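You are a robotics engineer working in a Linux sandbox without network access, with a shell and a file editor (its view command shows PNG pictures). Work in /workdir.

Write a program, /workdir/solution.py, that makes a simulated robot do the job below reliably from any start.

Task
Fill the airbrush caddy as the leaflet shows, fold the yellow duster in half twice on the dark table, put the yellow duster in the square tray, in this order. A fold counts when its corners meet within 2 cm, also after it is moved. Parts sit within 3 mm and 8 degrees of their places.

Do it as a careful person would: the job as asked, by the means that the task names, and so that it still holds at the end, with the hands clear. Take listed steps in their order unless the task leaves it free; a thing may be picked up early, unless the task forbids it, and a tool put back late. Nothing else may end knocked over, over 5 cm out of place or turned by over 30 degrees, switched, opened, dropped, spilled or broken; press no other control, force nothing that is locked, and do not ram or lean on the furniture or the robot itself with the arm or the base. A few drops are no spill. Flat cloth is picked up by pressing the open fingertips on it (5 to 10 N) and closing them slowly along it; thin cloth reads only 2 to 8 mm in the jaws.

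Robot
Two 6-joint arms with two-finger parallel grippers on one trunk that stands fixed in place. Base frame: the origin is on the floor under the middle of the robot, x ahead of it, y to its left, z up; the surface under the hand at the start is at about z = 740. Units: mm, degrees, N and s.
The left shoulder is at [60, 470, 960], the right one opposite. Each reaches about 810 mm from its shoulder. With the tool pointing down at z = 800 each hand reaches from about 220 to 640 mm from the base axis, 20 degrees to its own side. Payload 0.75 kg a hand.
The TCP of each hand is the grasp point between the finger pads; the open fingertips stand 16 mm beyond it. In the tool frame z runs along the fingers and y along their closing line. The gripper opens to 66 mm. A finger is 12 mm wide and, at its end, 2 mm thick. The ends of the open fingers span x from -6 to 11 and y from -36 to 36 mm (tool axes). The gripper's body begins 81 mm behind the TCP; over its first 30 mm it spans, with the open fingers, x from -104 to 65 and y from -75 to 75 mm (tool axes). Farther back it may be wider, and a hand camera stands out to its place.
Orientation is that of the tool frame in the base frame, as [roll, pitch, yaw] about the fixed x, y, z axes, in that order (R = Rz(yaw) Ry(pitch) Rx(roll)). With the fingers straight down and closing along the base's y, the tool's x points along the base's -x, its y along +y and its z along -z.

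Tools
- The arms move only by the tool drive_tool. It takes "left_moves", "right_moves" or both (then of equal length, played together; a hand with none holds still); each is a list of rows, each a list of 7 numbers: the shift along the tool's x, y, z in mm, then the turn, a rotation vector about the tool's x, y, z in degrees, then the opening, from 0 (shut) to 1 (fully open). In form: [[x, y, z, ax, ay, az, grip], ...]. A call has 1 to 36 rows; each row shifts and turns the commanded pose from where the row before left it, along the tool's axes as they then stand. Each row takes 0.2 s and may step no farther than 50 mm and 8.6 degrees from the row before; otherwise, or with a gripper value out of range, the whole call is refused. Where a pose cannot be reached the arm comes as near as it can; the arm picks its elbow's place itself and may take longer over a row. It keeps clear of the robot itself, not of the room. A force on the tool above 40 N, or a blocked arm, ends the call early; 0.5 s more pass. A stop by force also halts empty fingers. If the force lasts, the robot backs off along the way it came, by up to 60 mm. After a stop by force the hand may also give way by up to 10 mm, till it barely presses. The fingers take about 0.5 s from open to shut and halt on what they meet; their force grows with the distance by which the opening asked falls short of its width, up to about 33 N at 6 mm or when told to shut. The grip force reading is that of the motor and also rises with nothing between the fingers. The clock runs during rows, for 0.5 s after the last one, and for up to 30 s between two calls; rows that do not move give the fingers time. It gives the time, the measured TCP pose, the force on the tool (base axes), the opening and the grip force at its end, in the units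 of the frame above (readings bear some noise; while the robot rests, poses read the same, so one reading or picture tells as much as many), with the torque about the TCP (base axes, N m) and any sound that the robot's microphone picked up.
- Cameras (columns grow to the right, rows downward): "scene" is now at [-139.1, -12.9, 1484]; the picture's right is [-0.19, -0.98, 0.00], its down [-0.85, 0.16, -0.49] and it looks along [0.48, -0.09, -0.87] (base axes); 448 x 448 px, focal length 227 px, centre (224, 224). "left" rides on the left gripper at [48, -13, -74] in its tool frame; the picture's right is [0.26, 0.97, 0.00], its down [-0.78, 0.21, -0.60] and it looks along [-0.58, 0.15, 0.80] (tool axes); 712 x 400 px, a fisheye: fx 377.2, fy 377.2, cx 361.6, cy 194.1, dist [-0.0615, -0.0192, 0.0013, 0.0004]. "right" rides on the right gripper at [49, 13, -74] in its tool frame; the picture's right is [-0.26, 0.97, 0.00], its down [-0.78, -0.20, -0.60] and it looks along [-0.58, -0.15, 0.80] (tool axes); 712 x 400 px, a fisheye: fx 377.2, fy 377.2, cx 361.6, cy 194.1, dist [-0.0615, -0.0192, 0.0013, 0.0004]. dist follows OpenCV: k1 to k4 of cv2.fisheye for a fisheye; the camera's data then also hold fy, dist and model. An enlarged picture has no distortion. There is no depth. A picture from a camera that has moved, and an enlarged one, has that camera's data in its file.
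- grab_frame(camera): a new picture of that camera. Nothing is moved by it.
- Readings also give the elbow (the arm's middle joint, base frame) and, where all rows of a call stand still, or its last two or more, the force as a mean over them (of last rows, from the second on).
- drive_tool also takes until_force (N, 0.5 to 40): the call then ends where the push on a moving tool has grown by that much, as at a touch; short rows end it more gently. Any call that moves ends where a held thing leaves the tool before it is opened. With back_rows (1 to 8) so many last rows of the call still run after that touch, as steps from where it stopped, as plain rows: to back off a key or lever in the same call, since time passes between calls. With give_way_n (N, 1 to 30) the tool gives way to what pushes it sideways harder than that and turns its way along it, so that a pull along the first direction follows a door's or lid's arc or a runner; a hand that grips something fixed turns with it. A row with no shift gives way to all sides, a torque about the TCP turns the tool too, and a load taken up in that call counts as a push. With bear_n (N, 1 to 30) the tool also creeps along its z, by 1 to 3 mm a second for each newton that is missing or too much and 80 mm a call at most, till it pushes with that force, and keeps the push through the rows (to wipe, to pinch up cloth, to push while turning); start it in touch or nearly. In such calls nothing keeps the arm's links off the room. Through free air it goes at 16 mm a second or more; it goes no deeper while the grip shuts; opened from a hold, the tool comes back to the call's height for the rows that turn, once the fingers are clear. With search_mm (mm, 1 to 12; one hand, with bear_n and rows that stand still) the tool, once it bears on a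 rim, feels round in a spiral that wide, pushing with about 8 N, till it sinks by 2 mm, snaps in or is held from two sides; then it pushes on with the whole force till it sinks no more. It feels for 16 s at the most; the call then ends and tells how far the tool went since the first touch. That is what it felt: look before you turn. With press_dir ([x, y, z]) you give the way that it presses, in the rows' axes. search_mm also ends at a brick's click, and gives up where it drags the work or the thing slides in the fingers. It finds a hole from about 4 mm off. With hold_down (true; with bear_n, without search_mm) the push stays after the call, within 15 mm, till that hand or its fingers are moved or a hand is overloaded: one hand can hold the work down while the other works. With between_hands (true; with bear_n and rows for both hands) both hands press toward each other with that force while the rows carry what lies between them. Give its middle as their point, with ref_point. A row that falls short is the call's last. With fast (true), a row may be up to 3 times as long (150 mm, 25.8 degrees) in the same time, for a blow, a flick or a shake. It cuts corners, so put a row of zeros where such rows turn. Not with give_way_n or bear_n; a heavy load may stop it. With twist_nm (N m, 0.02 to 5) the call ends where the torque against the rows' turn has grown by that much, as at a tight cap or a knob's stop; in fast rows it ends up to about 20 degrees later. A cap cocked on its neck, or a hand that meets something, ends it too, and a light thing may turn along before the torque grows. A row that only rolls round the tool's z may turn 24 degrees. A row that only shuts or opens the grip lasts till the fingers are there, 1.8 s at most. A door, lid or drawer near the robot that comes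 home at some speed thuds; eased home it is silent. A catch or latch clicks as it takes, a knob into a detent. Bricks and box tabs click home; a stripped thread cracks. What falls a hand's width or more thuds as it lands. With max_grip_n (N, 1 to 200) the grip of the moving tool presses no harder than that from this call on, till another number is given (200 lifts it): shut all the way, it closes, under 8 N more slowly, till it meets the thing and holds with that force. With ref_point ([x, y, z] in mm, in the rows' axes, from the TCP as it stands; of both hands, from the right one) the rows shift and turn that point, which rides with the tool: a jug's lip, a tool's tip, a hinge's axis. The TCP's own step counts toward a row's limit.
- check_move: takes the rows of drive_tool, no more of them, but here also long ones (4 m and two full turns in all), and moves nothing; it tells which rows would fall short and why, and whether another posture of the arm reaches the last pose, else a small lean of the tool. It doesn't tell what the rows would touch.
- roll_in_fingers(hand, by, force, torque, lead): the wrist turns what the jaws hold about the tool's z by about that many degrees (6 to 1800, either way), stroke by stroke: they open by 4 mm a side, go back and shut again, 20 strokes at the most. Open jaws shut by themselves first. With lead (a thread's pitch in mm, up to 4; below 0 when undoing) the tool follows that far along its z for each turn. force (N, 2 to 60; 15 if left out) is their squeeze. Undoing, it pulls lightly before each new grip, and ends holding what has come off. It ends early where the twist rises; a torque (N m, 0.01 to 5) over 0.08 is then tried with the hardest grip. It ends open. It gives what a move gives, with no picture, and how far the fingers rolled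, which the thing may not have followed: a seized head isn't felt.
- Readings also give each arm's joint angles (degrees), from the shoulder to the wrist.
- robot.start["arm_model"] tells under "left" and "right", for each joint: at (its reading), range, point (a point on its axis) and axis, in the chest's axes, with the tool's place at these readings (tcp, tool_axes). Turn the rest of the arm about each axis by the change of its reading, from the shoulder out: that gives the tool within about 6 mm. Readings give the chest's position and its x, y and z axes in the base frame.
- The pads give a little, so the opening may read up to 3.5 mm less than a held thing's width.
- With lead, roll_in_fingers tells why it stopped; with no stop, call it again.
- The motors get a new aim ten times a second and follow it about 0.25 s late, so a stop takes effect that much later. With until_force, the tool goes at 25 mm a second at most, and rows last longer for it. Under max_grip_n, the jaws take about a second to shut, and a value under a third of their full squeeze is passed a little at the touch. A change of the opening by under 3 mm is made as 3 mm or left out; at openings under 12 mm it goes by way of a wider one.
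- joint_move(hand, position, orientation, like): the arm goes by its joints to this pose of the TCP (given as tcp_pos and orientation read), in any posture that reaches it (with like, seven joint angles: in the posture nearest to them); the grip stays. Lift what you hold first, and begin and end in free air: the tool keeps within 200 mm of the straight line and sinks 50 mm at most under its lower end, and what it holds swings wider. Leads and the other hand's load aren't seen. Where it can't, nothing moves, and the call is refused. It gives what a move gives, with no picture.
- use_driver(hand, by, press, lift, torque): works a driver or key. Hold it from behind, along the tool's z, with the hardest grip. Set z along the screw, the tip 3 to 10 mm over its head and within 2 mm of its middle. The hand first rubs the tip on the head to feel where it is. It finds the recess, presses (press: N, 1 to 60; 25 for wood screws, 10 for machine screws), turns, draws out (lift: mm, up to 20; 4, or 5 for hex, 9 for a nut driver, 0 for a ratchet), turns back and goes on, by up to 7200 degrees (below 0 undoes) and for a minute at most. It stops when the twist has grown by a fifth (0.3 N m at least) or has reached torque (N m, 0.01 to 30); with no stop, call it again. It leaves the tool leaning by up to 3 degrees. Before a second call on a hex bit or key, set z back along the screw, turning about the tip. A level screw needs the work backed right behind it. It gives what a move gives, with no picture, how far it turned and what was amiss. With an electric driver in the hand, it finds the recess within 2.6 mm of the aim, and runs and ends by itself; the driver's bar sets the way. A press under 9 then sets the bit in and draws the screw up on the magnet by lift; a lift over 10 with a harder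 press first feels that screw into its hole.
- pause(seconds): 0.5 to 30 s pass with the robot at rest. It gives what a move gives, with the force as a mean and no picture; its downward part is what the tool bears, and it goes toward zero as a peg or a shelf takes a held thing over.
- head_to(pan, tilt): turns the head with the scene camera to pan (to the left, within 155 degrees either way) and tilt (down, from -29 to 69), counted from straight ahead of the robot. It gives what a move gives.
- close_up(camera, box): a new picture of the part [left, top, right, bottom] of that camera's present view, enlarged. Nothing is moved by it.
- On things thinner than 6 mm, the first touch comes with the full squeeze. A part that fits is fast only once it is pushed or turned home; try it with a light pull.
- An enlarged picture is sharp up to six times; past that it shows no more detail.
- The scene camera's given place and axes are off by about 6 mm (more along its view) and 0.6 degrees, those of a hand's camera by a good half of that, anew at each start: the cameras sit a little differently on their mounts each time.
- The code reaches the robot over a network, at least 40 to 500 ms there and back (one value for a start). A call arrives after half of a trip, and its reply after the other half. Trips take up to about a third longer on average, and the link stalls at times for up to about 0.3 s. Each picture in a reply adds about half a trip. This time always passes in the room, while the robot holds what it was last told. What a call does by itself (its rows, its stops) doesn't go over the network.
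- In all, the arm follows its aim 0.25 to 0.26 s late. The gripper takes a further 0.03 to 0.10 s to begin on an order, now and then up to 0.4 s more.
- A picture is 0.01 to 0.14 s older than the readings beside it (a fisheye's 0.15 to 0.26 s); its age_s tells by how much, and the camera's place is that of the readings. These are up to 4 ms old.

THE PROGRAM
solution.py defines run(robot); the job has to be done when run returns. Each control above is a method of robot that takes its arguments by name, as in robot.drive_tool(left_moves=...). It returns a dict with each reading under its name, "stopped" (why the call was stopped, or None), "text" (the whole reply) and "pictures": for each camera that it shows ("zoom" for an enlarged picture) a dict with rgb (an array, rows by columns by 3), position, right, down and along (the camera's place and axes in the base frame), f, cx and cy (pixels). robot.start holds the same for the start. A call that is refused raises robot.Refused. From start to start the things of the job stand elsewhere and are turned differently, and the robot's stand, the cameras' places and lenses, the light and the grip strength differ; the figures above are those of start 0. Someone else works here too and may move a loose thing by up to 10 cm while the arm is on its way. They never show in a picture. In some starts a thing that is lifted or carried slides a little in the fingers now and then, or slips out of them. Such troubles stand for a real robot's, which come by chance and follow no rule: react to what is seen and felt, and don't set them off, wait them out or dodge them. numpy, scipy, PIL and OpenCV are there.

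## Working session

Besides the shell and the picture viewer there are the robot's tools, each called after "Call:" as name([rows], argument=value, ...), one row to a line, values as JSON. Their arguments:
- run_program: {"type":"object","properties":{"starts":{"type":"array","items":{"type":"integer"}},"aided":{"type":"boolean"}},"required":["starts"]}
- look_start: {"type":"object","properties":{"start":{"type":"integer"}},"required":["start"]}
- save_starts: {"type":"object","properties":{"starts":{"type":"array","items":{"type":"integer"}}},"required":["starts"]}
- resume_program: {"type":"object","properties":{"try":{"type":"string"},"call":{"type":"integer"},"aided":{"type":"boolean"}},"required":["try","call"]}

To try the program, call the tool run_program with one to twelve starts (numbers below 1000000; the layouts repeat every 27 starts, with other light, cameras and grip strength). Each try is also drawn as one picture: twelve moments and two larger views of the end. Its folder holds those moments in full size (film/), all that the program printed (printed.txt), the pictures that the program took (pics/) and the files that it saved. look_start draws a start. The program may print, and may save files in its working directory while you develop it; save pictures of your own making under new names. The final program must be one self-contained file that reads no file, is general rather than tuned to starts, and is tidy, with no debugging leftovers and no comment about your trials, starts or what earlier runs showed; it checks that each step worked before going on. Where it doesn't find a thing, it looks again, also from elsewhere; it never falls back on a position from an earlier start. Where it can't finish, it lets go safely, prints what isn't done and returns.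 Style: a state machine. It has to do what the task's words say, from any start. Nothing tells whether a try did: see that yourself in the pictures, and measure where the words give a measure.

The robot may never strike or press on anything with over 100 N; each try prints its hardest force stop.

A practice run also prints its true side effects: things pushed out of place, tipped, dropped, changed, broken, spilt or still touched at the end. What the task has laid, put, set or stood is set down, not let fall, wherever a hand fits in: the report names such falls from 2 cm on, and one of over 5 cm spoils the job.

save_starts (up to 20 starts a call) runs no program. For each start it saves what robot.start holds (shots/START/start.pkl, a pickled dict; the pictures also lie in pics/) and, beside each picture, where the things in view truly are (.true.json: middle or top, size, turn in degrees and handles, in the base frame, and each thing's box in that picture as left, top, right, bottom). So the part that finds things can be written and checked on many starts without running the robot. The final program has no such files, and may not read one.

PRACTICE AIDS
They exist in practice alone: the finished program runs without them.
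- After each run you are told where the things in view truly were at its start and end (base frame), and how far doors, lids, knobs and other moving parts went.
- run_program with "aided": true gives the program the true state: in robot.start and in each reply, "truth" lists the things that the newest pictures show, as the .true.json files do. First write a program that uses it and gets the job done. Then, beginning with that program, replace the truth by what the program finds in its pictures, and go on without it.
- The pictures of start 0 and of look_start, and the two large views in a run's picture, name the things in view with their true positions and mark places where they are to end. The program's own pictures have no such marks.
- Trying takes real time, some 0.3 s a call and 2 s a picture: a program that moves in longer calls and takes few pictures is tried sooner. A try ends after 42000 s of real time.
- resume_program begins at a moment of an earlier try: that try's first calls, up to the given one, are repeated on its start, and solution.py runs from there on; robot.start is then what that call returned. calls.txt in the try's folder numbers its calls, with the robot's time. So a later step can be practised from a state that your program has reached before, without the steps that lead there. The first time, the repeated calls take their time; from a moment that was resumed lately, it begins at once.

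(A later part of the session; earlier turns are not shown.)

```bash
cd /workdir; cat src/30_vision.py
```

```text
# ------------------------------------------------------------------ vision

def camera_pose(picture):
    axes = np.array([picture['right'], picture['down'], picture['along']]).T
    return pose(Rotation.from_matrix(axes).as_matrix(), picture['position'])


def tones(rgb):
    """Lightness and two colour differences, all on a log scale."""
    r, g, b = cv2.split(np.log(rgb.astype(np.float32) + 20))
    return cv2.merge([(r + g + b) / 3, r - g, g - b])


def sample(image, uv):
    grid = (uv.reshape(-1, uv.shape[-2] if uv.ndim > 1 else 1, 2) - 0.5).astype(np.float32)
    values = cv2.remap(image, grid, None, cv2.INTER_LINEAR, borderMode=cv2.BORDER_REPLICATE)
    return values.reshape(uv.shape[:-1] + image.shape[2:])


class View:
    """An undistorted picture with the pose of its camera."""
    DIRECTIONS = 8
    EDGE_WEIGHTS = np.float32([1, 1.3, 1.3])

    def __init__(self, rgb, f, centre, T, hand=None):
        self.rgb, self.f, self.centre, self.T, self.hand = rgb, f, np.array(centre, float), T, hand
        self.size = np.array(rgb.shape[1::-1])
        self.sharp = tones(cv2.GaussianBlur(rgb.astype(np.float32), (0, 0), 0.8)) * self.EDGE_WEIGHTS
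        self.balance = np.zeros(3, np.float32)

    @property
    def eye(self):
        return self.T[:3, 3]

    def project(self, points):
        local = carry(inverse(self.T), points)
        return local[..., :2] / np.maximum(local[..., 2:], 1) * self.f + self.centre

    def ray(self, uv):
        flat = (np.asarray(uv) - self.centre) / self.f
        return np.concatenate([flat, np.ones(flat.shape[:-1] + (1,))], -1) @ self.T[:3, :3].T

    def on_plane(self, uv, height):
        ray = self.ray(uv)
        return self.eye + ray * (height - self.eye[2]) / np.minimum(ray[..., 2:], -1e-6)

    def scale(self, point):
        """Pixels per mm at a point."""
        return self.f / max((point - self.eye) @ self.T[:3, 2], 20)

    def covers(self, uv, margin=3):
        return ((uv > margin) & (uv < self.size - margin)).all(-1)

    def from_above(self, low, high, height, step):
        """The picture laid flat: rows run along x, columns along y."""
        x, y = np.meshgrid(np.arange(low[0], high[0], step), np.arange(low[1], high[1], step), indexing='ij')
        uv = self.project(np.dstack([x, y, np.full(x.shape, height)]))
        return sample(self.rgb, uv), self.covers(uv)

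    def visible(self, points, things):
        """Which points are in the picture and not behind one of the things."""
        clear = self.covers(self.project(points))
        ray, far = unit(self.eye - points), norm(self.eye - points)
        for thing in list(things) + ([self.hand] if self.hand else []):
            slack = 1.2 if thing is self.hand else -0.12
            nearest = ((thing.middle - points) * ray).sum(1)
            miss = norm(points + ray * nearest[:, None] - thing.middle)
            half = np.sqrt(np.maximum(thing.shape.reach ** 2 - miss ** 2, 0))
            first, last = np.maximum(nearest - half, 0.7), np.minimum(nearest + half, far - 8)
            check = np.flatnonzero(clear & (last > first) & (half > 0))
            if len(check):
                steps = first[check, None] + (last - first)[check, None] * np.linspace(0, 1, 40) ** 1.5
                way = points[check, None] + steps[..., None] * ray[check, None]
                clear[check] = thing.distance(way).min(1) > slack
        return clear

    def outline(self, thing, others=(), step=None):
        """Visible edge points of a thing and their tangents, in its own frame."""
        step = step or max(1.5, 4 / self.scale(thing.middle))
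        points, tangents = thing.shape.edges(carry(inverse(thing.T), self.eye), step)
        seen = self.visible(carry(thing.T, points), [thing, *others])
        return points[seen], tangents[seen]

    def trace(self, T, points, tangents):
        """Where edge points fall in the picture, and their normals there."""
        uv = self.project(carry(T, points))
        along = unit(self.project(carry(T, points + 0.05 * tangents)) - uv)
        return uv, along[:, ::-1] * (1, -1)

    def nearest_edges(self, uv, normals, reach):
        """Offset and strength of the best edge across each point."""
        offsets = np.arange(-reach - 1, reach + 1.1, 0.5)
        across = uv[:, None] + offsets[None, :, None] * normals[:, None]
        sideways = normals[:, None, ::-1] * (1.5, -1.5)
        profile = sum(sample(self.sharp, across + k * sideways) for k in (-1, 0, 1)) / 3
        slope, offsets = norm(profile[:, 2:] - profile[:, :-2]), offsets[1:-1]
        middle = slope[:, 1:-1]
        peak = (middle >= slope[:, :-2]) & (middle >= slope[:, 2:])
        merit = peak * np.sqrt(middle) * np.exp(-0.5 * (offsets[1:-1] / reach) ** 2)
        best, rows = merit.argmax(1) + 1, np.arange(len(uv))
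        before, at, after = (slope[rows, best + k] for k in (-1, 0, 1))
        between = np.clip((before - after) / np.minimum(before - 2 * at + after, -1e-9), -1, 1)
        return offsets[best] + 0.25 * between, at * (merit.max(1) > 0)


class Patch:
    """A window of a view at about one pixel per mm, for sliding templates over it."""

    def __init__(self, view, uv, half, scale):
        self.view, self.shrink = view, max(1.0, scale / 1.5)
        cells = int(half / self.shrink) + 2
        self.corner = np.asarray(uv, float) - cells * self.shrink
        grid = np.dstack(np.meshgrid(*[np.arange(2 * cells + 1)] * 2)) * self.shrink + self.corner
        rgb = view.rgb if self.shrink < 1.3 else cv2.GaussianBlur(view.rgb, (0, 0), 0.4 * self.shrink)
        rgb = cv2.morphologyEx(sample(rgb, grid), cv2.MORPH_OPEN, np.ones((3, 3), np.uint8), anchor=(1, 1))
        smooth = tones(cv2.GaussianBlur(rgb.astype(np.float32), (0, 0), 0.7))
        self.tones, self.inside = smooth - view.balance, view.covers(grid, 0)
        gx, gy = (cv2.Sobel(smooth * View.EDGE_WEIGHTS, cv2.CV_32F, *order) / 8 for order in ((1, 0), (0, 1)))
        turns = np.arange(View.DIRECTIONS) * np.pi / View.DIRECTIONS
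        slopes = np.array([norm(gx * np.float32(np.cos(a)) + gy * np.float32(np.sin(a))) for a in turns])
        slopes = np.maximum(slopes - 1.3 * np.roll(slopes, View.DIRECTIONS // 2, 0) - 0.003, 0)
        self.edges = slopes / (slopes + 0.012) * self.inside
        self.likeness = {}

    def colour(self, material):
        if material not in self.likeness:
            self.likeness[material] = likeness(self.tones, material) * self.inside
        return self.likeness[material]

    def slide(self, maps, uv, reach):
        """Mean of each map at its point, for every shift within reach."""
        cells = int(reach / self.shrink)
        total = np.zeros((2 * cells + 1,) * 2, np.float32)
        last = len(self.tones) - 2 * cells - 1
        for image, (u, v) in zip(maps, np.rint((uv - self.corner) / self.shrink).astype(int) - cells):
            if 0 <= u <= last and 0 <= v <= last:
                total += image[v:v + 2 * cells + 1, u:u + 2 * cells + 1]
        return total / max(len(uv), 1)

    def edge_score(self, uv, normals, reach):
        bins = np.rint(np.arctan2(normals[:, 1], normals[:, 0]) / np.pi * View.DIRECTIONS).astype(int)
        return self.slide([self.edges[b % View.DIRECTIONS] for b in bins], uv, reach)

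    def colour_score(self, uv, materials, reach):
        return self.slide([self.colour(m) for m in materials], uv, reach)

    def best_shift(self, score):
        v, u = np.unravel_index(score.argmax(), score.shape)
        return (np.array([u, v]) - len(score) // 2) * self.shrink, float(score[v, u])


def picture_jacobian(view, T, points):
    """How the pixels of a thing's points move with a twist of its pose: N x 2 x 6."""
    world = carry(T, points)
    local = carry(inverse(view.T), world)
    axes = view.T[:3, :3].T
    rows = (axes[None, :2] - local[:, :2, None] / local[:, 2:, None] * axes[2]) * (view.f / local[:, 2, None, None])
    return np.concatenate([rows, np.cross((world - T[:3, 3])[:, None], rows) * RAD], -1)


def follow_shift(view, T, points, shift, doubt):
    """The likeliest pose that moves these points by a shift in the picture."""
    goal = view.project(carry(T, points)).mean(0) + shift
    for _ in range(2):
        J = picture_jacobian(view, T, points).mean(0)
        miss = goal - view.project(carry(T, points)).mean(0)
        T = twisted(T, doubt @ J.T @ np.linalg.solve(J @ doubt @ J.T + 0.01 * np.eye(2), miss))
    return T


class Fit:
    """A fitted pose, what the pictures told about it, and the share of its edges that were found."""

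    def __init__(self, T, information, found, count):
        self.T, self.information, self.found, self.count = T, information, found, count


def fit(thing, views, doubt, others=(), start=None, reaches=(5, 3.5, 2.5, 2, 1.5)):
    """Move a thing onto the edges in the views. Its own pose, with covariance `doubt`, is the prior."""
    T = thing.T if start is None else start
    prior = np.linalg.inv(doubt + 1e-6 * np.eye(6))
    outlines = []
    for step, reach in enumerate(reaches):
        if step in (0, len(reaches) - 2):
            outlines = [(view, *view.outline(thing.at(T), others)) for view in views]
            outlines = [entry for entry in outlines if len(entry[1])]
        if not outlines:
            return Fit(T, np.zeros((6, 6)), 0.0, 0)
        rows = []
        for view, points, tangents in outlines:
            uv, normals = view.trace(T, points, tangents)
            rows.append(((normals[:, :, None] * picture_jacobian(view, T, points)).sum(1),
                         *view.nearest_edges(uv, normals, reach)))
        J, offsets, strength = joined(rows)
        trust = strength ** 2 / (strength ** 2 + 0.03 ** 2)
        astray, change = twist_between(T, thing.T), np.zeros(6)
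        for _ in range(4):
            weights = trust / (1 + ((offsets - J @ change) / (0.3 * reach)) ** 2) / (0.5 * reach) ** 2
            information, pull = J.T @ (J * weights[:, None]), J.T @ (weights * offsets)
            change = np.linalg.solve(information + prior, pull + prior @ astray)
        T = twisted(T, change)
    found = np.mean((abs(offsets - J @ change) < 1) * np.clip(strength / 0.03, 0, 1))
    return Fit(T, information, float(found), len(offsets))


def align(thing, view, doubt, reach, others=(), trials=None):
    """Slide a thing's outline over the picture by up to `reach` mm, then fit it.
    The trials are poses to start from."""
    scale = view.scale(thing.middle)
    outline = view.outline(thing, others)
    outlines = [(T, *outline) for T in trials or [thing.T] if len(outline[0]) >= 12]
    best = (-1, thing.T)
    if outlines:
        traces = [view.trace(*entry) for entry in outlines]
        every = np.concatenate([uv for uv, _ in traces])
        low, high = every.min(0), every.max(0)
        patch = Patch(view, (low + high) / 2, (high - low).max() / 2 + reach * scale + 4, scale)
        for (T, points, _), (uv, normals) in zip(outlines, traces):
            shift, merit = patch.best_shift(cv2.GaussianBlur(patch.edge_score(uv, normals, reach * scale), (0, 0), 0.7))
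            if merit > best[0]:
                best = (merit, follow_shift(view, T, points, shift, doubt))
    return fit(thing, [view], doubt, others, start=best[1], reaches=(7, 5, 3.5, 2.5, 2, 1.5))


def search(thing, view, doubt, others=()):
    """Align a thing, trying as many distances and rolls as its covariance calls for."""
    sight = unit(thing.middle - view.eye)
    points = carry(thing.T, view.outline(thing, others)[0])
    if len(points) < 12:
        return Fit(thing.T, np.zeros((6, 6)), 0.0, 0)
    centre = points.mean(0)
    size = norm(np.cross(points - centre, sight)).mean()
    M = lever(centre - thing.T[:3, 3])
    local = M @ doubt @ M.T
    steps = []
    for direction, grain in ((np.r_[sight, 0, 0, 0], norm(centre - view.eye) / size), (np.r_[0, 0, 0, sight], 1 / size / RAD)):
        grain *= max(0.8, 2.5 / view.scale(centre))
        count = min(int(2.5 * np.sqrt(direction @ local @ direction) / grain + 0.5), 7)
        steps.append([direction * grain * k for k in range(-count, count + 1)])
    pivot = pose(position=centre)
    trials = [twisted(pivot, a + b) @ inverse(pivot) @ thing.T for a in steps[0] for b in steps[1]]
    across = np.eye(3) - np.outer(sight, sight)
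    reach = 2 + 3 * np.sqrt(np.linalg.eigvalsh(across @ local[:3, :3] @ across)[-1])
    return align(thing, view, doubt, reach, others, trials)
```

```bash
cd /workdir; cat src/40_arm.py
```

```text
# -------------------------------------------------------------------- arms

class Trouble(Exception):
    """A step did not work as planned."""


class Link:
    """The robot's controls and its newest readings."""

    def __init__(self, robot):
        self.robot, self.readings = robot, robot.start

    def call(self, control, **arguments):
        try:
            reply = getattr(self.robot, control)(**arguments)
        except self.robot.Refused as refusal:
            raise Trouble(f'{control} was refused: {refusal}') from refusal
        if 'left_tcp_pos' in reply:
            self.readings = reply
        return reply


def hinge(axis, degrees):
    """Rotations about one base axis, for any array of angles."""
    cross = np.cross(np.eye(3), axis)
    radians = np.asarray(degrees)[..., None, None] * RAD
    return np.eye(3) + np.sin(radians) * cross + (1 - np.cos(radians)) * cross @ cross


class Chain:
    """An arm's kinematics as its motors read them. Works on stacks of poses and of joint angles."""
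    UPPER_ARM, FOREARM, HAND = np.array([59.55, 0, 300]), 300.0, 199.74

    def __init__(self, side):
        self.side, self.shoulder = side, np.array([60, 470 * side, 960.0])

    def forward(self, q):
        q = np.moveaxis(q, -1, 0)
        upper = hinge(Z, -self.side * q[0]) @ hinge(Y, q[1])
        fore = upper @ hinge(Y, q[2])
        tool = fore @ hinge(Z, -self.side * q[3]) @ hinge(Y, q[4]) @ hinge(Z, -self.side * q[5])
        T = np.tile(np.eye(4), q.shape[1:] + (1, 1))
        T[..., :3, :3] = tool
        T[..., :3, 3] = self.shoulder + upper @ self.UPPER_ARM + fore[..., 2] * self.FOREARM + tool[..., 2] * self.HAND
        return T

    def joints(self, T):
        """Joint angles with the elbow up; the elbow is straight where the pose is out of reach."""
        x, y, z = np.moveaxis(T[..., :3, 3] - T[..., :3, 2] * self.HAND - self.shoulder, -1, 0)
        upper, crook = norm(self.UPPER_ARM), np.arctan2(self.UPPER_ARM[0], self.UPPER_ARM[2])
        cosine = (x * x + y * y + z * z - upper ** 2 - self.FOREARM ** 2) / (2 * upper * self.FOREARM)
        bend = np.arccos(np.clip(cosine, -1, 1))
        lift = np.arctan2(np.hypot(x, y), z) - np.arctan2(self.FOREARM * np.sin(bend), upper + self.FOREARM * np.cos(bend))
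        swivel = np.arctan2(y, x)
        wrist = hinge(Y, -(lift + bend) / RAD) @ hinge(Z, -swivel / RAD) @ T[..., :3, :3]
        return np.stack([-self.side * swivel, lift - crook, bend + crook,
                         -self.side * np.arctan2(wrist[..., 1, 2], wrist[..., 0, 2]),
                         np.arccos(np.clip(wrist[..., 2, 2], -1, 1)),
                         -self.side * np.arctan2(wrist[..., 2, 1], -wrist[..., 2, 0])], -1) / RAD


class Calibration:
    """A Kalman filter for how the true hand and its camera lie off the readings."""
    OFFSET, SAG, BASE, MOUNT, LOCAL = slice(0, 6), slice(6, 12), slice(12, 18), slice(18, 24), slice(24, 30)
    LOCAL_DOUBT = spread(1.5, 0.3)

    def __init__(self, chain, mount):
        self.chain, self.mount, self.state = chain, mount, np.zeros(30)
        self.doubt = block_diag(np.eye(6) * 2.0 ** 2, np.eye(6) * 0.6 ** 2, spread([7, 7, 3], [0.25, 0.25, 0.7]),
                                spread([2.2, 2.2, 5.5], 0.35, mount[:3, :3]), self.LOCAL_DOUBT)

    def bend(self, q, state):
        """What the true joint angles have over the read ones: offsets, and sag under the arm's weight."""
        _, upper, elbow, roll, pitch, _ = np.moveaxis(q * RAD, -1, 0)
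        fore = upper + elbow
        loads = [0 * fore, 0.6 * (np.sin(upper + 0.2) + np.sin(fore)), np.sin(fore),
                 np.sin(fore) * np.sin(roll) * np.sin(pitch),
                 np.cos(fore) * np.sin(pitch) + np.sin(fore) * np.cos(roll) * np.cos(pitch), 0 * fore]
        return state[self.OFFSET] + state[self.SAG] * np.stack(loads, -1)

    def base(self, state):
        shoulder = pose(position=self.chain.shoulder)
        return twisted(shoulder, state[self.BASE]) @ inverse(shoulder)

    def tool(self, q, state=None):
        state = self.state if state is None else state
        return twisted(self.base(state) @ self.chain.forward(q + self.bend(q, state)), state[self.LOCAL])

    def joints(self, T):
        true = self.chain.joints(inverse(self.base(self.state)) @ twisted(T, -self.state[self.LOCAL]))
        return true - self.bend(true - self.bend(true, self.state), self.state)

    def camera(self, q, state=None):
        state = self.state if state is None else state
        return self.tool(q, state) @ twisted(self.mount, state[self.MOUNT])

    def sensitivity(self, apparent):
        """How the state changes `apparent(state)`, a pose."""
        now = apparent(self.state)
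        return np.array([twist_between(now, apparent(self.state + 0.01 * e)) / 0.01 for e in np.eye(30)]).T

    def learn(self, H, doubt, twist, information):
        """Take in that a thing, expected with covariance `doubt`, was seen off by `twist`."""
        weight = np.linalg.inv(doubt)
        gain = self.doubt @ H.T @ weight
        self.state = self.state - gain @ twist
        self.doubt = self.doubt - gain @ (doubt - np.linalg.inv(weight + information)) @ gain.T

    def wander(self, travel):
        """The error that the joint model leaves changes as the arm moves."""
        keep = np.ones(30)
        keep[self.LOCAL] = np.exp(-travel / 400 - 0.002)
        self.state, self.doubt = self.state * keep, self.doubt * np.outer(keep, keep)
        self.doubt[self.LOCAL, self.LOCAL] += self.LOCAL_DOUBT * (1 - keep[-1] ** 2)


def eased(count):
    t = np.arange(1, count + 1) / count
    return t * t * (3 - 2 * t)


def row_count(A, B, pace):
    """How many rows an eased move takes at a share of the top speed."""
    twist = twist_between(A, B)
    return int(np.ceil(1 + 1.5 * max(norm(twist[:3]) / 45, norm(twist[3:]) / 8) / pace))


def straight(A, B, pace=0.6, count=None):
    twist = twist_between(A, B)
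    return np.array([twisted(A, twist * t) for t in eased(count or row_count(A, B, pace))])


class Arm:
    """One arm. Poses are true tool poses in the world; routes are lists of read joint angles."""
    LOWEST = np.array([-150, -90, 19, -160, 8, -172])
    HIGHEST = np.array([150, 68.5, 165, 160, 122, 172])
    WIDEST = 66.0

    def __init__(self, link, name):
        self.link, self.name, self.side = link, name, 1 if name == 'left' else -1
        self.chain = Chain(self.side)
        self.lens = link.robot.start['pictures'][name]
        self.calibration = Calibration(self.chain, inverse(self.read_pose()) @ camera_pose(self.lens))
        self.calibrated, self.last_look = False, self.q
        # Friction: what each joint reads over its command after moving down (row 0) or up (row 1).
        self.lag = np.array([[0.3, 1.8, 1.1, 0.25, 0.15, 0.35], [-0.3, 0.2, 0.1, -0.25, -0.15, -0.35]])
        self.aim, self.aim_known = self.chain.forward(self.q - self.lag.mean(0)), False
        self.grip, self.held, self.parked = 1.0, None, False

    def read(self, key):
        return self.link.readings[f'{self.name}_{key}']

    def read_pose(self):
        return pose(Rotation.from_euler('xyz', self.read('orientation'), degrees=True).as_matrix(), self.read('tcp_pos'))

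    @property
    def q(self):
        return np.delete(np.array(self.read('joint angles'), float), 2)

    @property
    def T(self):
        return self.calibration.tool(self.q)

    @property
    def opening(self):
        return self.read('opening')

    def margin(self, q):
        """Degrees to the nearest limit of each joint."""
        return np.minimum(q - self.LOWEST, self.HIGHEST - q)

    def route(self, poses):
        q = self.calibration.joints(poses)
        if self.margin(q).min() < -1.4 or abs(np.diff(np.vstack([self.q, q]), axis=0)).max() > 60:
            raise Trouble('a pose is out of reach')
        return q

    def aims(self, route):
        """Commanded poses that lead the joints along a route in spite of their friction."""
        lag, before, out = self.q - self.chain.joints(self.aim), self.q, []
        for q in route:
            moving = abs(q - before) > 0.012
            lag = np.where(moving, self.lag[(q > before) * 1, np.arange(6)], lag)
            before = np.where(moving, q, before)
            out.append(self.chain.forward(before - lag))
        return out

    def learn_lag(self, before, route):
        """Update the friction estimate from where a free move ended."""
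        lag = self.q - self.chain.joints(self.aim)
        steps = np.diff(np.vstack([before, route]), axis=0)
        for joint, asked in enumerate(steps.T):
            tail = np.cumsum(asked[::-1])
            if abs(tail).max() > 0.012:
                up = int(tail[np.argmax(abs(tail) > 0.012)] > 0)
                change = lag[joint] - self.lag[up, joint]
                stuck = len(route) < 5 and abs(self.q[joint] - before[joint]) < 0.01
                self.lag[up, joint] += change - stuck * (2 * up - 1) * 0.04
                self.lag[1 - up, joint] += change * (len(route) > 8) * 0.5
        middle, half = self.lag.mean(0), np.maximum((self.lag[0] - self.lag[1]) / 2, 0.02)
        self.lag = middle + np.outer((1, -1), half)

    def follow(self, route, opening=None, free=True, **options):
        return drive({self: route}, opening, free, **options)

    def move(self, T, opening=None, pace=0.6, free=True, **options):
        """Go straight to a pose."""
        return self.follow(self.route(straight(self.T, T, pace)), opening, free, **options)

    def miss(self, T, point):
        """How far a point of the tool is from where the pose T would put it."""
        return carry(T, point) - carry(self.T, point)

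    def settle(self, T, point=(0, 0, 10), within=0.5, tries=4):
        """Correct the pose until a point of the tool is in its place."""
        for _ in range(tries):
            if norm(self.miss(T, point) * (1, 1, 0.5)) < within:
                break
            self.move(T, pace=0.3)

    def jump(self, q):
        """Go by joint_move, which also tells the commanded pose anew."""
        aim = self.chain.forward(q - self.lag.mean(0))
        reply = self.link.call('joint_move', hand=self.name, position=aim[:3, 3].tolist(),
                               orientation=Rotation.from_matrix(aim[:3, :3]).as_euler('xyz', degrees=True).tolist(),
                               like=np.insert(q, 2, 0).tolist())
        self.aim, self.aim_known = aim, not reply['stopped']

    def set_opening(self, opening, **options):
        self.follow([self.q], opening, False, **options)

    def look(self, points):
        """An enlarged picture of the hand camera that holds the points."""
        self.calibration.wander(abs(self.q - self.last_look) @ (8, 8, 6, 4, 4, 2))
        self.last_look = self.q
        T, lens = self.calibration.camera(self.q), self.lens
        local = carry(inverse(T), points)
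        off_axis = np.minimum(np.arctan2(norm(local[:, :2]), local[:, 2]), 1.0)
        radius = off_axis * (1 + np.polyval([*lens['dist'][::-1], 0], off_axis ** 2))
        uv = unit(local[:, :2]) * radius[:, None] * lens['f'] + (lens['cx'], lens['cy'])
        size = np.array(lens['rgb'].shape[1::-1])
        half = np.minimum(np.clip(np.ptp(uv, axis=0).max() / 2 + 6, 65, 260), size / 2)
        centre = np.clip((uv.min(0) + uv.max(0)) / 2, half, size - half)
        box = np.r_[centre - half, centre + half].astype(int).tolist()
        picture = self.link.call('close_up', camera=self.name, box=box)['pictures']['zoom']
        return View(picture['rgb'], picture['f'], (picture['cx'], picture['cy']), T,
                    Thing('fingers', Fingers(self.opening), self.T))

    def observe(self, view, thing, own_doubt, others=(), least=0.45):
        """Find a thing near its expected pose, and learn about the arm from it. Gives the thing as seen, or None."""
        calibration, q = self.calibration, self.q
        seen_from_camera = inverse(view.T) @ thing.T
        H = calibration.sensitivity(lambda state: calibration.camera(q, state) @ seen_from_camera)
        doubt = H @ calibration.doubt @ H.T + own_doubt
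        found = search(thing, view, doubt, others)
        if found.found < least or found.count < 20:
            return None
        twist = twist_between(thing.T, found.T)
        if twist @ np.linalg.solve(doubt, twist) < 40:
            calibration.learn(H, doubt, twist, found.information / 4)
        correction = calibration.camera(q) @ inverse(view.T)
        view.T, view.hand = calibration.camera(q), view.hand.at(self.T)
        return thing.at(correction @ found.T)

    def find_fingertips(self):
        """Learn where the hand camera sits from the fingertips in its picture."""
        calibration, tips = self.calibration, Thing('fingertips', Fingertips(self.opening), np.eye(4))
        view = self.look(carry(self.T, [(x, y, 16) for x in (-25, 20) for y in (-55, 55)]))
        view.T, view.hand = twisted(calibration.mount, calibration.state[calibration.MOUNT]), None
        H = calibration.sensitivity(lambda state: twisted(calibration.mount, state[calibration.MOUNT]) @ inverse(view.T))
        doubt = H @ calibration.doubt @ H.T + spread(0.15, 0.2)
        found = search(tips, view, doubt)
        if found.found > 0.6:
            calibration.learn(H, doubt, twist_between(tips.T, found.T), found.information / 4)
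        return found.found > 0.6


def drive(routes, opening=None, free=True, expect_stop=False, **options):
    """Play routes of equal length for one or both arms. `opening` is one width or one for each row."""
    arms = list(routes)
    link, before = arms[0].link, [arm.q for arm in arms]
    aims = [arm.aims(routes[arm]) for arm in arms]
    rows = [[] for _ in arms]
    for index, goals in enumerate(zip(*aims)):
        twists = [twist_between(arm.aim, goal) for arm, goal in zip(arms, goals)]
        pieces = int(max(max(norm(twist[:3]) / 49, norm(twist[3:]) / 8.5) for twist in twists)) + 1
        for arm, twist, moves in zip(arms, twists, rows):
            if opening is not None:
                arm.grip = float(np.clip(np.broadcast_to(opening, len(aims[0]))[index] / arm.WIDEST, 0, 1))
            for _ in range(pieces):
                moves.append([*(twist[:3] @ arm.aim[:3, :3] / pieces), *(twist[3:] @ arm.aim[:3, :3] / pieces), arm.grip])
                arm.aim = twisted(arm.aim, twist / pieces)
    for arm, moves in zip(arms, rows):
        moves.append([0, 0, 0, 0, 0, 0, arm.grip])
        arm.parked = False
    calls = np.array_split(np.array(rows), (len(rows[0]) + 35) // 36, axis=1)
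    for call in calls:
        try:
            stopped = link.call('drive_tool', **options,
                                **{f'{arm.name}_moves': moves.tolist() for arm, moves in zip(arms, call)})['stopped']
        except Trouble as refusal:
            stopped = str(refusal)
        if stopped or 'bear_n' in options:
            for arm in arms:
                arm.aim, arm.aim_known = arm.chain.forward(arm.q - arm.lag.mean(0)), False
        if stopped:
            if expect_stop:
                return stopped
            raise Trouble(f'the move was stopped: {stopped}')
    if free:
        for arm, q in zip(arms, before):
            arm.learn_lag(q, routes[arm])
    return None
```

```bash
cd /workdir; cat src/50_plan.py src/60_parts.py
```

```text
# ---------------------------------------------------------------- planning

class World:
    """What is known of the table and the things on it."""

    def __init__(self, caddy):
        self.caddy = Thing('caddy', CADDY, caddy)
        self.board = Thing('board', BOARD, caddy @ BOARD_FROM_CADDY)
        self.parts, self.duster, self.tray = {}, None, None
        self.floors = [Thing('table', Block((-2000, -2000, 0), (2000, 2000, TABLE_Z)), np.eye(4)), self.board, self.caddy]
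        # The hands stay off the wall behind the caddy, the leaflet stand beside it and the robot's own base.
        self.walls = [Thing('wall', Block((175, -2000, -10), (900, 2000, 900)), caddy),
                      Thing('leaflet', Block((14, -560, -10), (200, -155, 225)), caddy),
                      Thing('robot', Block((-500, -2000, 0), (160, 2000, 840)), np.eye(4))]

    def place(self, name):
        """The pose of a part when it is in the caddy."""
        if name == 'airbrush':
            return self.caddy.T @ Caddy.GROOVE
        return self.caddy.T @ pose(position=(*KIT[name][2], Caddy.FLOOR))

    def error(self, part):
        """Distance and angle of a part from its place."""
        goal = self.place(part.name)
        turned = norm(twist_between(goal, part.T)[3:]) if part.name == 'airbrush' else angle(part.T[:3, 2], goal[:3, 2])
        return norm(part.middle - part.at(goal).middle), turned

    def others(self, name=None):
        return [part for part in self.parts.values() if part.name != name]

    def clearance(self, poses, cloud, skip=None, off_walls=0):
        """Least distance of a cloud in the tool frame from everything, for each pose.
        The fingertips may come three times as near to what things stand on."""
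        points = (cloud @ np.swapaxes(poses[:, :3, :3], 1, 2) + poses[:, None, :3, 3]).reshape(-1, 3)
        gap = np.full(len(points), 40.0)
        low = np.flatnonzero(points[:, 2] < TABLE_Z + 130)
        for thing in self.floors:
            gap[low] = np.minimum(gap[low], thing.distance(points[low]))
        gap *= np.tile(np.where(abs(cloud[:, 2] - Fingers.TIP + 4) < 7, 3, 1), len(poses))
        for thing in self.others(skip):
            near = low[((points[low] - thing.middle) ** 2).sum(1) < (thing.shape.reach + 30) ** 2]
            gap[near] = np.minimum(gap[near], thing.distance(points[near]))
        for thing in self.walls:
            gap[thing.distance(points) < off_walls] = -1
        return gap.reshape(len(poses), -1).min(1)

    def free_spots(self, skip):
        """Roomy places on the board, or failing that on the duster, to put a part down for a new grip."""
        grid = np.stack(np.meshgrid(np.arange(-140, 0, 20), np.arange(-120, 121, 20), 0), -1).reshape(-1, 3)
        spots = [(point, 0) for point in carry(self.board.T, grid)]
        if self.duster is not None:
            middle = self.duster.mean(0)
            spots += [(middle + (x, y, 0), 3) for x in range(-90, 91, 30) for y in range(-90, 91, 30)]
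        points = np.array([point for point, _ in spots])
        room = np.min([thing.distance(points + 15 * Z) for thing in self.others(skip) + [self.caddy]], 0)
        chosen = []
        for index in np.argsort([extra * 30 - min(gap, 70) for gap, (_, extra) in zip(room, spots)]):
            if room[index] > 32 and all(norm(points[index] - other) > 75 for other, _ in chosen):
                chosen.append(spots[index])
        return chosen


PLAY = 8.0      # how much wider than a part the fingers open
PAD = np.array([3.5, 0, Fingers.TIP - 3.7])     # the point of the pads that a part's axis runs through
OVER_GROOVE = 3.7       # the fingertips are on the caddy before the airbrush is at the bottom of its groove


def hand_cloud(arm, opening):
    return np.vstack([Fingers(opening).points(), hand_points(arm.side)])


class Holds:
    """The ways to hold a part: tool poses in its frame, widths and costs."""

    def __init__(self, shape):
        if shape is AIRBRUSH:
            leans, rolls = range(40, 141, 10), range(0, 360, 10)
            grips = [(BARREL_AXIS, 6.45, height, extra) for height, extra in ((-14, 0), (-2, 0.3), (-30, 1.5), (36, 2))]
            grips.append((VALVE_AXIS, 6.35, 19, 2.5))
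            options = [(grip, roll, side * lean) for grip in grips[:4] for roll in rolls for lean in leans for side in (1, -1)]
            options += [(grips[4], roll, lean) for roll in (0, 180) for lean in range(-180, 180, 10)]
            self.spins = np.eye(4)[None]
        else:
            shoulder = shape.z[shape.r > shape.radius - 0.3].max()
            grips = [(np.eye(4), shape.radius, shoulder - below, extra) for below, extra in ((8, 0), (4, 0.5), (14, 0.3))]
            if shape.height > shoulder + 15:
                grips.append((np.eye(4), 8.2, shoulder + 10, 3))
            leans = (0, 8, 16, 24, 32, 38, 43, 47, 51, 55, 60, 67, 78, 90)
            options = [(grip, 0, lean) for grip in grips for lean in sorted({*leans, *np.negative(leans)})]
            self.spins = np.array([pose(turn(Z * spin)) for spin in range(0, 360, 10)])
        T = np.array([axis @ pose(pointing(roll, lean), Z * height) @ pose(position=-PAD)
                      for (axis, _, height, _), roll, lean in options])
        width, cost = np.array([(2 * grip[1], grip[3]) for grip, _, _ in options]).T
        clouds = {w: np.vstack([Fingers(w + PLAY).points(), hand_points(1), hand_points(-1)]) for w in set(width)}
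        free = np.array([shape.distance(carry(tool, clouds[w])).min() > 2 for tool, w in zip(T, width)])
        self.T, self.width, self.cost = T[free], width[free], cost[free]


def posture_cost(arm, poses):
    """How awkward tool poses are for the arm; infinite where it can't take them."""
    q = arm.calibration.joints(poses)
    margin = arm.margin(q)
    cost = (np.maximum(1 - margin / (20, 6, 10, 40, 14, 14), 0) ** 2).sum(-1) * 3
    cost += (q[..., 3] / 110) ** 2 + (q[..., 5] / 170) ** 2
    return np.where(margin.min(-1) > 0, cost, np.inf)


def best_tools(world, arm, part, holds, wanted, needs_view):
    """For each wanted hold of a part at its pose: the least cost and the tool pose that has it."""
    poses = part.T @ holds.spins[:, None] @ holds.T[None]
    lean = np.arccos(np.clip(-poses[..., 2, 2], -1, 1)) / RAD
    camera_dip = -np.arcsin(np.clip(poses[..., 2, 0], -1, 1)) / RAD
    askew = np.arcsin(np.clip(abs(poses[..., 2, 1]), 0, 1)) / RAD
    cost = (lean / 40) ** 2 + (askew / 8) ** 2 + needs_view * np.minimum(np.maximum(camera_dip - 12, 0) / 8, 3) ** 2
    cost[(lean > 62) | (askew > 40) | ~wanted] = np.inf
    open_ = np.isfinite(cost)
    cost[open_] += posture_cost(arm, poses[open_]) + 0.3 * posture_cost(arm, shifted(poses[open_], Z * 85))
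    for width in set(holds.width):
        open_ = np.isfinite(cost) & (holds.width == width)
        if open_.any():
            gap = world.clearance(poses[open_], hand_cloud(arm, width + PLAY), part.name, 10)
            cost[open_] += np.where(gap > 2.5, np.maximum(10 - gap, 0) ** 2 / 8, np.inf)
    best, columns = cost.argmin(0), np.arange(len(holds.T))
    return cost[best, columns], poses[best, columns]


class Move:
    """One arm takes a part with one hold from where it is to a goal."""

    def __init__(self, cost, arm, part, width, pick, goal, place, final):
        self.cost, self.arm, self.part, self.width = cost, arm, part, width
        self.pick, self.goal, self.place, self.final = pick, goal, place, final


class Planner:
    """Chooses the next move for a part: into its place, or to a spot from where that is easier."""
    DETOUR = 7.0

    def __init__(self, world, arms):
        self.world, self.arms, self.holds = world, arms, {}
        self.random = np.random.default_rng(0)

    def resting_poses(self, part, spot):
        """Poses in which a part may be left at a spot, each with a cost."""
        if part.shape is AIRBRUSH:
            return [(pose(turn(Z * heading), spot + Z * 6.45), 0) for heading in (50, 90, 130)]
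        return [(pose(position=spot), 0)]

    def next_move(self, part, failures):
        world = self.world
        if part.name not in self.holds:
            self.holds[part.name] = Holds(part.shape)
        holds = self.holds[part.name]
        every = np.ones(len(holds.T), bool)
        hold_cost = holds.cost + self.random.uniform(0, 1.5 * failures, len(holds.T))
        goal = shifted(world.place(part.name), Z * OVER_GROOVE * (part.shape is AIRBRUSH))
        picks = {arm: best_tools(world, arm, part, holds, every, True) for arm in self.arms}
        places = {arm: best_tools(world, arm, part.at(goal), holds, every, True) for arm in self.arms}

        def cheapest(arm, target, placing, extra, final):
            total = picks[arm][0] + placing[0] + hold_cost + extra + (arm is not self.arms[0])
            k = total.argmin()
            return Move(total[k], arm, part, holds.width[k], picks[arm][1][k], target, placing[1][k], final)

        best = min((cheapest(arm, goal, places[arm], 0, True) for arm in self.arms), key=lambda move: move.cost)
        floor = self.DETOUR + min(cost.min() for cost, _ in picks.values()) + min(cost.min() for cost, _ in places.values())
        for spot, spot_cost in world.free_spots(part.name):
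            for rest, rest_cost in self.resting_poses(part, spot):
                if floor + spot_cost + rest_cost + 1 > best.cost:
                    continue
                onward = min((best_tools(world, arm, part.at(rest), holds, np.isfinite(places[arm][0]), True)[0]
                              + places[arm][0] + holds.cost).min() for arm in self.arms)
                for arm in self.arms:
                    placing = best_tools(world, arm, part.at(rest), holds, picks[arm][0] < picks[arm][0].min() + 12, False)
                    move = cheapest(arm, rest, placing, self.DETOUR + spot_cost + rest_cost + onward, False)
                    best = min(best, move, key=lambda move: move.cost)
        if not np.isfinite(best.cost):
            raise Trouble(f'no way to take the {part.name}')
        return best


def raised(T, height):
    return shifted(T, Z * np.maximum(height - T[..., 2, 3], 0)[..., None])


def travel_route(world, arm, goal, opening, margin=12):
    """Up, across and down to a pose, as low as there is room for the hand and its load."""
    cloud = hand_cloud(arm, max(arm.opening, opening))
    if arm.held:
        cloud = np.vstack([cloud, carry(arm.held.T, arm.held.shape.surface(9)[0])])
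    start, calibration = arm.T, arm.calibration
    heights = np.arange(min(start[2, 3], goal[2, 3]), 1150, 15)
    for height, pull in sorted(itertools.product(heights, (0, 60, 130)), key=lambda way: way[0] + 0.7 * way[1]):
        a, b = raised(start, height), raised(goal, height)
        qa, qb = calibration.joints(a), calibration.joints(b)
        if min(arm.margin(qa).min(), arm.margin(qb).min()) < -1.4:
            continue
        count = max(row_count(a, b, 0.9), int(abs(qb - qa).max() / 5.5) + 2, pull // 10)

        def across(share):
            poses = raised(calibration.tool(qa + (qb - qa) * share[:, None]), height)
            homeward = unit((arm.chain.shoulder - poses[:, :3, 3]) * (1, 1, 0))
            return shifted(poses, homeward * pull * np.sin(np.pi * share)[:, None])

        fine = across(np.linspace(0, 1, 3 * count))
        if arm.margin(calibration.joints(fine)).min() > -1.4 and world.clearance(fine, cloud).min() > margin:
            up = straight(start, a, 0.45) if a[2, 3] > start[2, 3] + 0.5 else fine[:0]
            down = straight(b, goal) if b[2, 3] > goal[2, 3] + 0.5 else fine[:0]
            return arm.route(np.concatenate([up, across(eased(count)), down])), len(up)
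    raise Trouble('no free way for the hand')


def travel(world, arm, goal, opening=None, margin=12):
    """Go to a pose over everything; the fingers take their new opening on the way across."""
    now = arm.grip * arm.WIDEST
    opening = now if opening is None else opening
    route, rising = travel_route(world, arm, goal, opening, margin)
    if not arm.aim_known:
        if rising:
            arm.follow(route[:rising], free=False)
        arm.jump(route[rising - 1] if rising else arm.q)
        route, rising = route[rising:], 0
    arm.follow(route, np.where(np.arange(len(route)) < rising, now, opening))


def clear_above(world, arm, T, cloud, skip=None, least=25):
    """The lowest pose straight above T where a cloud has room."""
    poses = shifted(np.tile(T, (14, 1, 1)), np.outer(least + 8 * np.arange(14), Z))
    return poses[np.argmax(np.r_[world.clearance(poses, cloud, skip)[:-1] > 14, True])]


def viewpoint(world, arm, target, distance, heading, lean=0, room=50):
    """A tool pose from which the hand camera sees a target, as near to the wished one as the arm allows."""
    options = np.array(list(itertools.product(range(-180, 180, 15), range(-50, 51, 10), (1, 1.25, 1.6, 2.1))))
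    poses = np.tile(np.eye(4), (len(options), 1, 1))
    poses[:, :3, :3] = hinge(Z, options[:, 0]) @ hinge(-Y, options[:, 1]) @ pointing(0)
    sight = unit((-0.36, 0.12 * arm.side, 0.93)) * distance * options[:, 2:] + arm.calibration.mount[:3, 3]
    poses[:, :3, 3] = target - (poses[:, :3, :3] @ sight[..., None])[..., 0]
    cost = (posture_cost(arm, poses) + (wrap(options[:, 0] - heading) / 30) ** 2 + ((options[:, 1] - lean) / 20) ** 2
            + 6 * (options[:, 2] - 1))
    cost[poses[:, 2, 3] < TABLE_Z + 95 + room] = np.inf
    order = np.argsort(cost)[:min(300, np.isfinite(cost).sum())]
    if len(order):
        order = order[world.clearance(poses[order], hand_cloud(arm, arm.WIDEST)) > min(room, 35)]
    if not len(order):
        raise Trouble('no pose to look from')
    return poses[order[0]]


# ------------------------------------------------------- handling the parts

FIXED = spread(0.15, 0.08)      # how well the caddy's pose is known


def corners_of(thing, margin):
    """Points round a thing, to frame a picture."""
    points = carry(thing.T, thing.shape.surface(12)[0])
    return np.concatenate([points + step * margin for step in (X, -X, Y, -Y)])


def park(world, arm):
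    """Take a hand out to its side, where it hides nothing."""
    if not arm.parked:
        goal = pose(pointing(0), (330, 540 * arm.side, 1050))
        if world is None:
            arm.jump(arm.chain.joints(goal))
        else:
            travel(world, arm, goal, arm.WIDEST)
        arm.parked = True


def calibrate(world, arm):
    """Learn how the hand truly lies from views of the caddy and of the fingertips."""
    target = carry(world.caddy.T, (10, 0, Caddy.TOP))
    frame = carry(world.caddy.T, list(itertools.product((-110, 110), (-150, 150), (15,))))
    ahead = bearing(target - arm.chain.shoulder)
    views, fingertips = 0, False
    for heading, lean in ((0, 10), (50, 10), (-155, -25), (-40, 20), (20, 0), (0, 25)):
        travel(world, arm, viewpoint(world, arm, target, 250, ahead + heading, lean, 50 if views else 80),
               arm.WIDEST, 20 if views else 35)
        fingertips = fingertips or arm.find_fingertips()
        views += arm.observe(arm.look(frame), world.caddy, FIXED, world.others()) is not None
        note('calibrate', arm.name, views, fingertips, arm.calibration.state)  # dev
        if views >= 3 and fingertips:
            break
    if not views:
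        raise Trouble(f'the {arm.name} hand does not see the caddy')
    arm.calibrated = True


def matching_tool(tool, held, goal):
    """The tool pose nearest to `tool` that puts a held part at a goal pose."""
    if held.shape is AIRBRUSH:
        return goal @ inverse(held.T)
    rotation = swing(tool[:3, :3] @ held.T[:3, 2], goal[:3, 2]) @ tool[:3, :3]
    return pose(rotation, goal[:3, 3] - rotation @ held.T[:3, 3])


class Handler:
    """Carries out one move of a part."""
    SQUEEZE = 20

    def __init__(self, world, move):
        self.world, self.move, self.arm, self.name = world, move, move.arm, move.part.name
        self.opening = move.width + PLAY

    def sight(self, expected, doubt, margin=14):
        """Look at the part where it is expected, and note where it is."""
        arm, world = self.arm, self.world
        seen = arm.observe(arm.look(corners_of(expected, margin)), expected, doubt,
                           world.others(self.name) + [world.caddy])
        if seen is None:
            raise Trouble(f'the {self.name} is not where it was expected')
        world.parts[self.name] = seen
        return seen

    def take(self):
        arm, world, part = self.arm, self.world, self.move.part
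        held = part.at(inverse(self.move.pick) @ part.T)
        tool, wide = self.move.pick, min(self.opening + 24, arm.WIDEST)
        travel(world, arm, clear_above(world, arm, tool, hand_cloud(arm, wide), least=45), wide)
        part = self.sight(part, spread([2.5, 2.5, 1], [2, 2, 3]))
        tool = matching_tool(tool, held, part.T)
        arm.move(shifted(tool, Z * 22), self.opening)
        arm.settle(shifted(tool, Z * 22), within=1.5)
        part = self.sight(part, spread(0.8, 1.5), 8)
        tool = matching_tool(tool, held, part.T)
        arm.move(tool, pace=0.3)
        arm.settle(tool, within=0.7)
        note('at grasp', arm.miss(tool, PAD))  # dev
        held = part.at(inverse(arm.T) @ part.T)
        arm.follow([arm.q] * 5, 0, False, max_grip_n=self.SQUEEZE)
        note('closed', arm.opening, self.move.width, arm.read('grasp_force'))  # dev
        if abs(arm.opening + 1 - self.move.width) > 3.5:
            arm.set_opening(self.opening)
            raise Trouble(f'the fingers did not close on the {self.name}')
        arm.held = held.at(shifted(held.T, -Y * held.middle[1])) if held.shape is not AIRBRUSH else held
        del world.parts[self.name]

    def inspect(self, doubt):
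        """Measure, in one picture, the caddy and how the part sits in the fingers."""
        arm, world = self.arm, self.world
        load = arm.held.at(arm.T @ arm.held.T)
        frame = corners_of(load, 6)
        if self.move.final:
            frame = np.vstack([frame, self.move.goal[:3, 3] + [(x, y, 12) for x in (-42, 42) for y in (-55, 55)]])
        view = arm.look(frame)
        if self.move.final:
            arm.observe(view, world.caddy, FIXED, world.others() + [load], least=0.35)
        load = arm.held.at(arm.T @ arm.held.T)
        pad = lever(load.T[:3, 3] - carry(arm.T, PAD))
        found = search(load, view, pad @ spread(np.multiply((1, 0.4, 1), doubt), np.multiply((0.6, 2.5, 0.6), doubt),
                                                arm.T[:3, :3]) @ pad.T, world.others() + [world.caddy])
        note('in hand', twist_between(arm.held.T, inverse(arm.T) @ found.T), round(found.found, 2), arm.opening)  # dev
        if found.found < 0.35:
            raise Trouble(f'the {self.name} is not seen in the fingers')
        arm.held = load.at(inverse(arm.T) @ found.T)

    def tool_at(self, height):
        """The tool pose that holds the part this high over its goal."""
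        return shifted(matching_tool(self.move.place, self.arm.held, self.move.goal), Z * height)

    def height(self):
        return (self.arm.T @ self.arm.held.T)[2, 3] - self.move.goal[2, 3]

    def bring(self):
        arm, world = self.arm, self.world
        cloud = np.vstack([hand_cloud(arm, self.move.width), carry(arm.held.T, arm.held.shape.surface(9)[0])])
        travel(world, arm, clear_above(world, arm, self.tool_at(0), cloud))
        self.inspect(2)

    def seat(self):
        """Line the part up over its hole and lower it to the bottom."""
        arm, depth = self.arm, Caddy.TOP - Caddy.FLOOR
        for attempt in range(5):
            arm.move(self.tool_at(depth + 5), pace=0.4)
            self.inspect(0.7)
            foot = arm.held.T[:3, 3]
            arm.move(self.tool_at(depth + 2), pace=0.3)
            arm.settle(self.tool_at(depth + 2), foot, 0.35)
            note('over hole', arm.miss(self.tool_at(depth + 2), foot))  # dev
            arm.move(self.tool_at(depth - 6), pace=0.1, free=False)
            note('entered', self.height(), arm.miss(self.tool_at(0), foot), arm.read('wrist_force'))  # dev
            if self.height() < depth - 2.5:
                arm.move(self.tool_at(-2), pace=0.15, free=False)
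                note('bottom', self.height(), arm.miss(self.tool_at(0), foot), arm.read('wrist_force'))  # dev
                if self.height() < 2.5:
                    return
        raise Trouble(f'the {self.name} does not go into its place')

    def set_down(self):
        """Lower the part until it stands."""
        arm = self.arm
        arm.move(self.tool_at(6), pace=0.4)
        if self.move.final:
            self.inspect(0.7)
        arm.settle(self.tool_at(4), arm.held.T[:3, 3], 0.4 if self.move.final else 1.5)
        for below in (1.5, 3, 5):
            arm.move(self.tool_at(-below), pace=0.1, free=False)
            note('set down', below, self.height())  # dev
            if self.height() > 1.2 - below:
                break

    def release(self):
        arm, world = self.arm, self.world
        expected = arm.held.at(world.place(self.name) if self.move.final else self.move.goal)
        arm.follow([arm.q] * 3, np.linspace(self.move.width, self.opening, 3), False)
        arm.held, world.parts[self.name] = None, expected
        arm.move(clear_above(world, arm, arm.T, hand_cloud(arm, self.opening), least=30), pace=0.25)
        return expected
```

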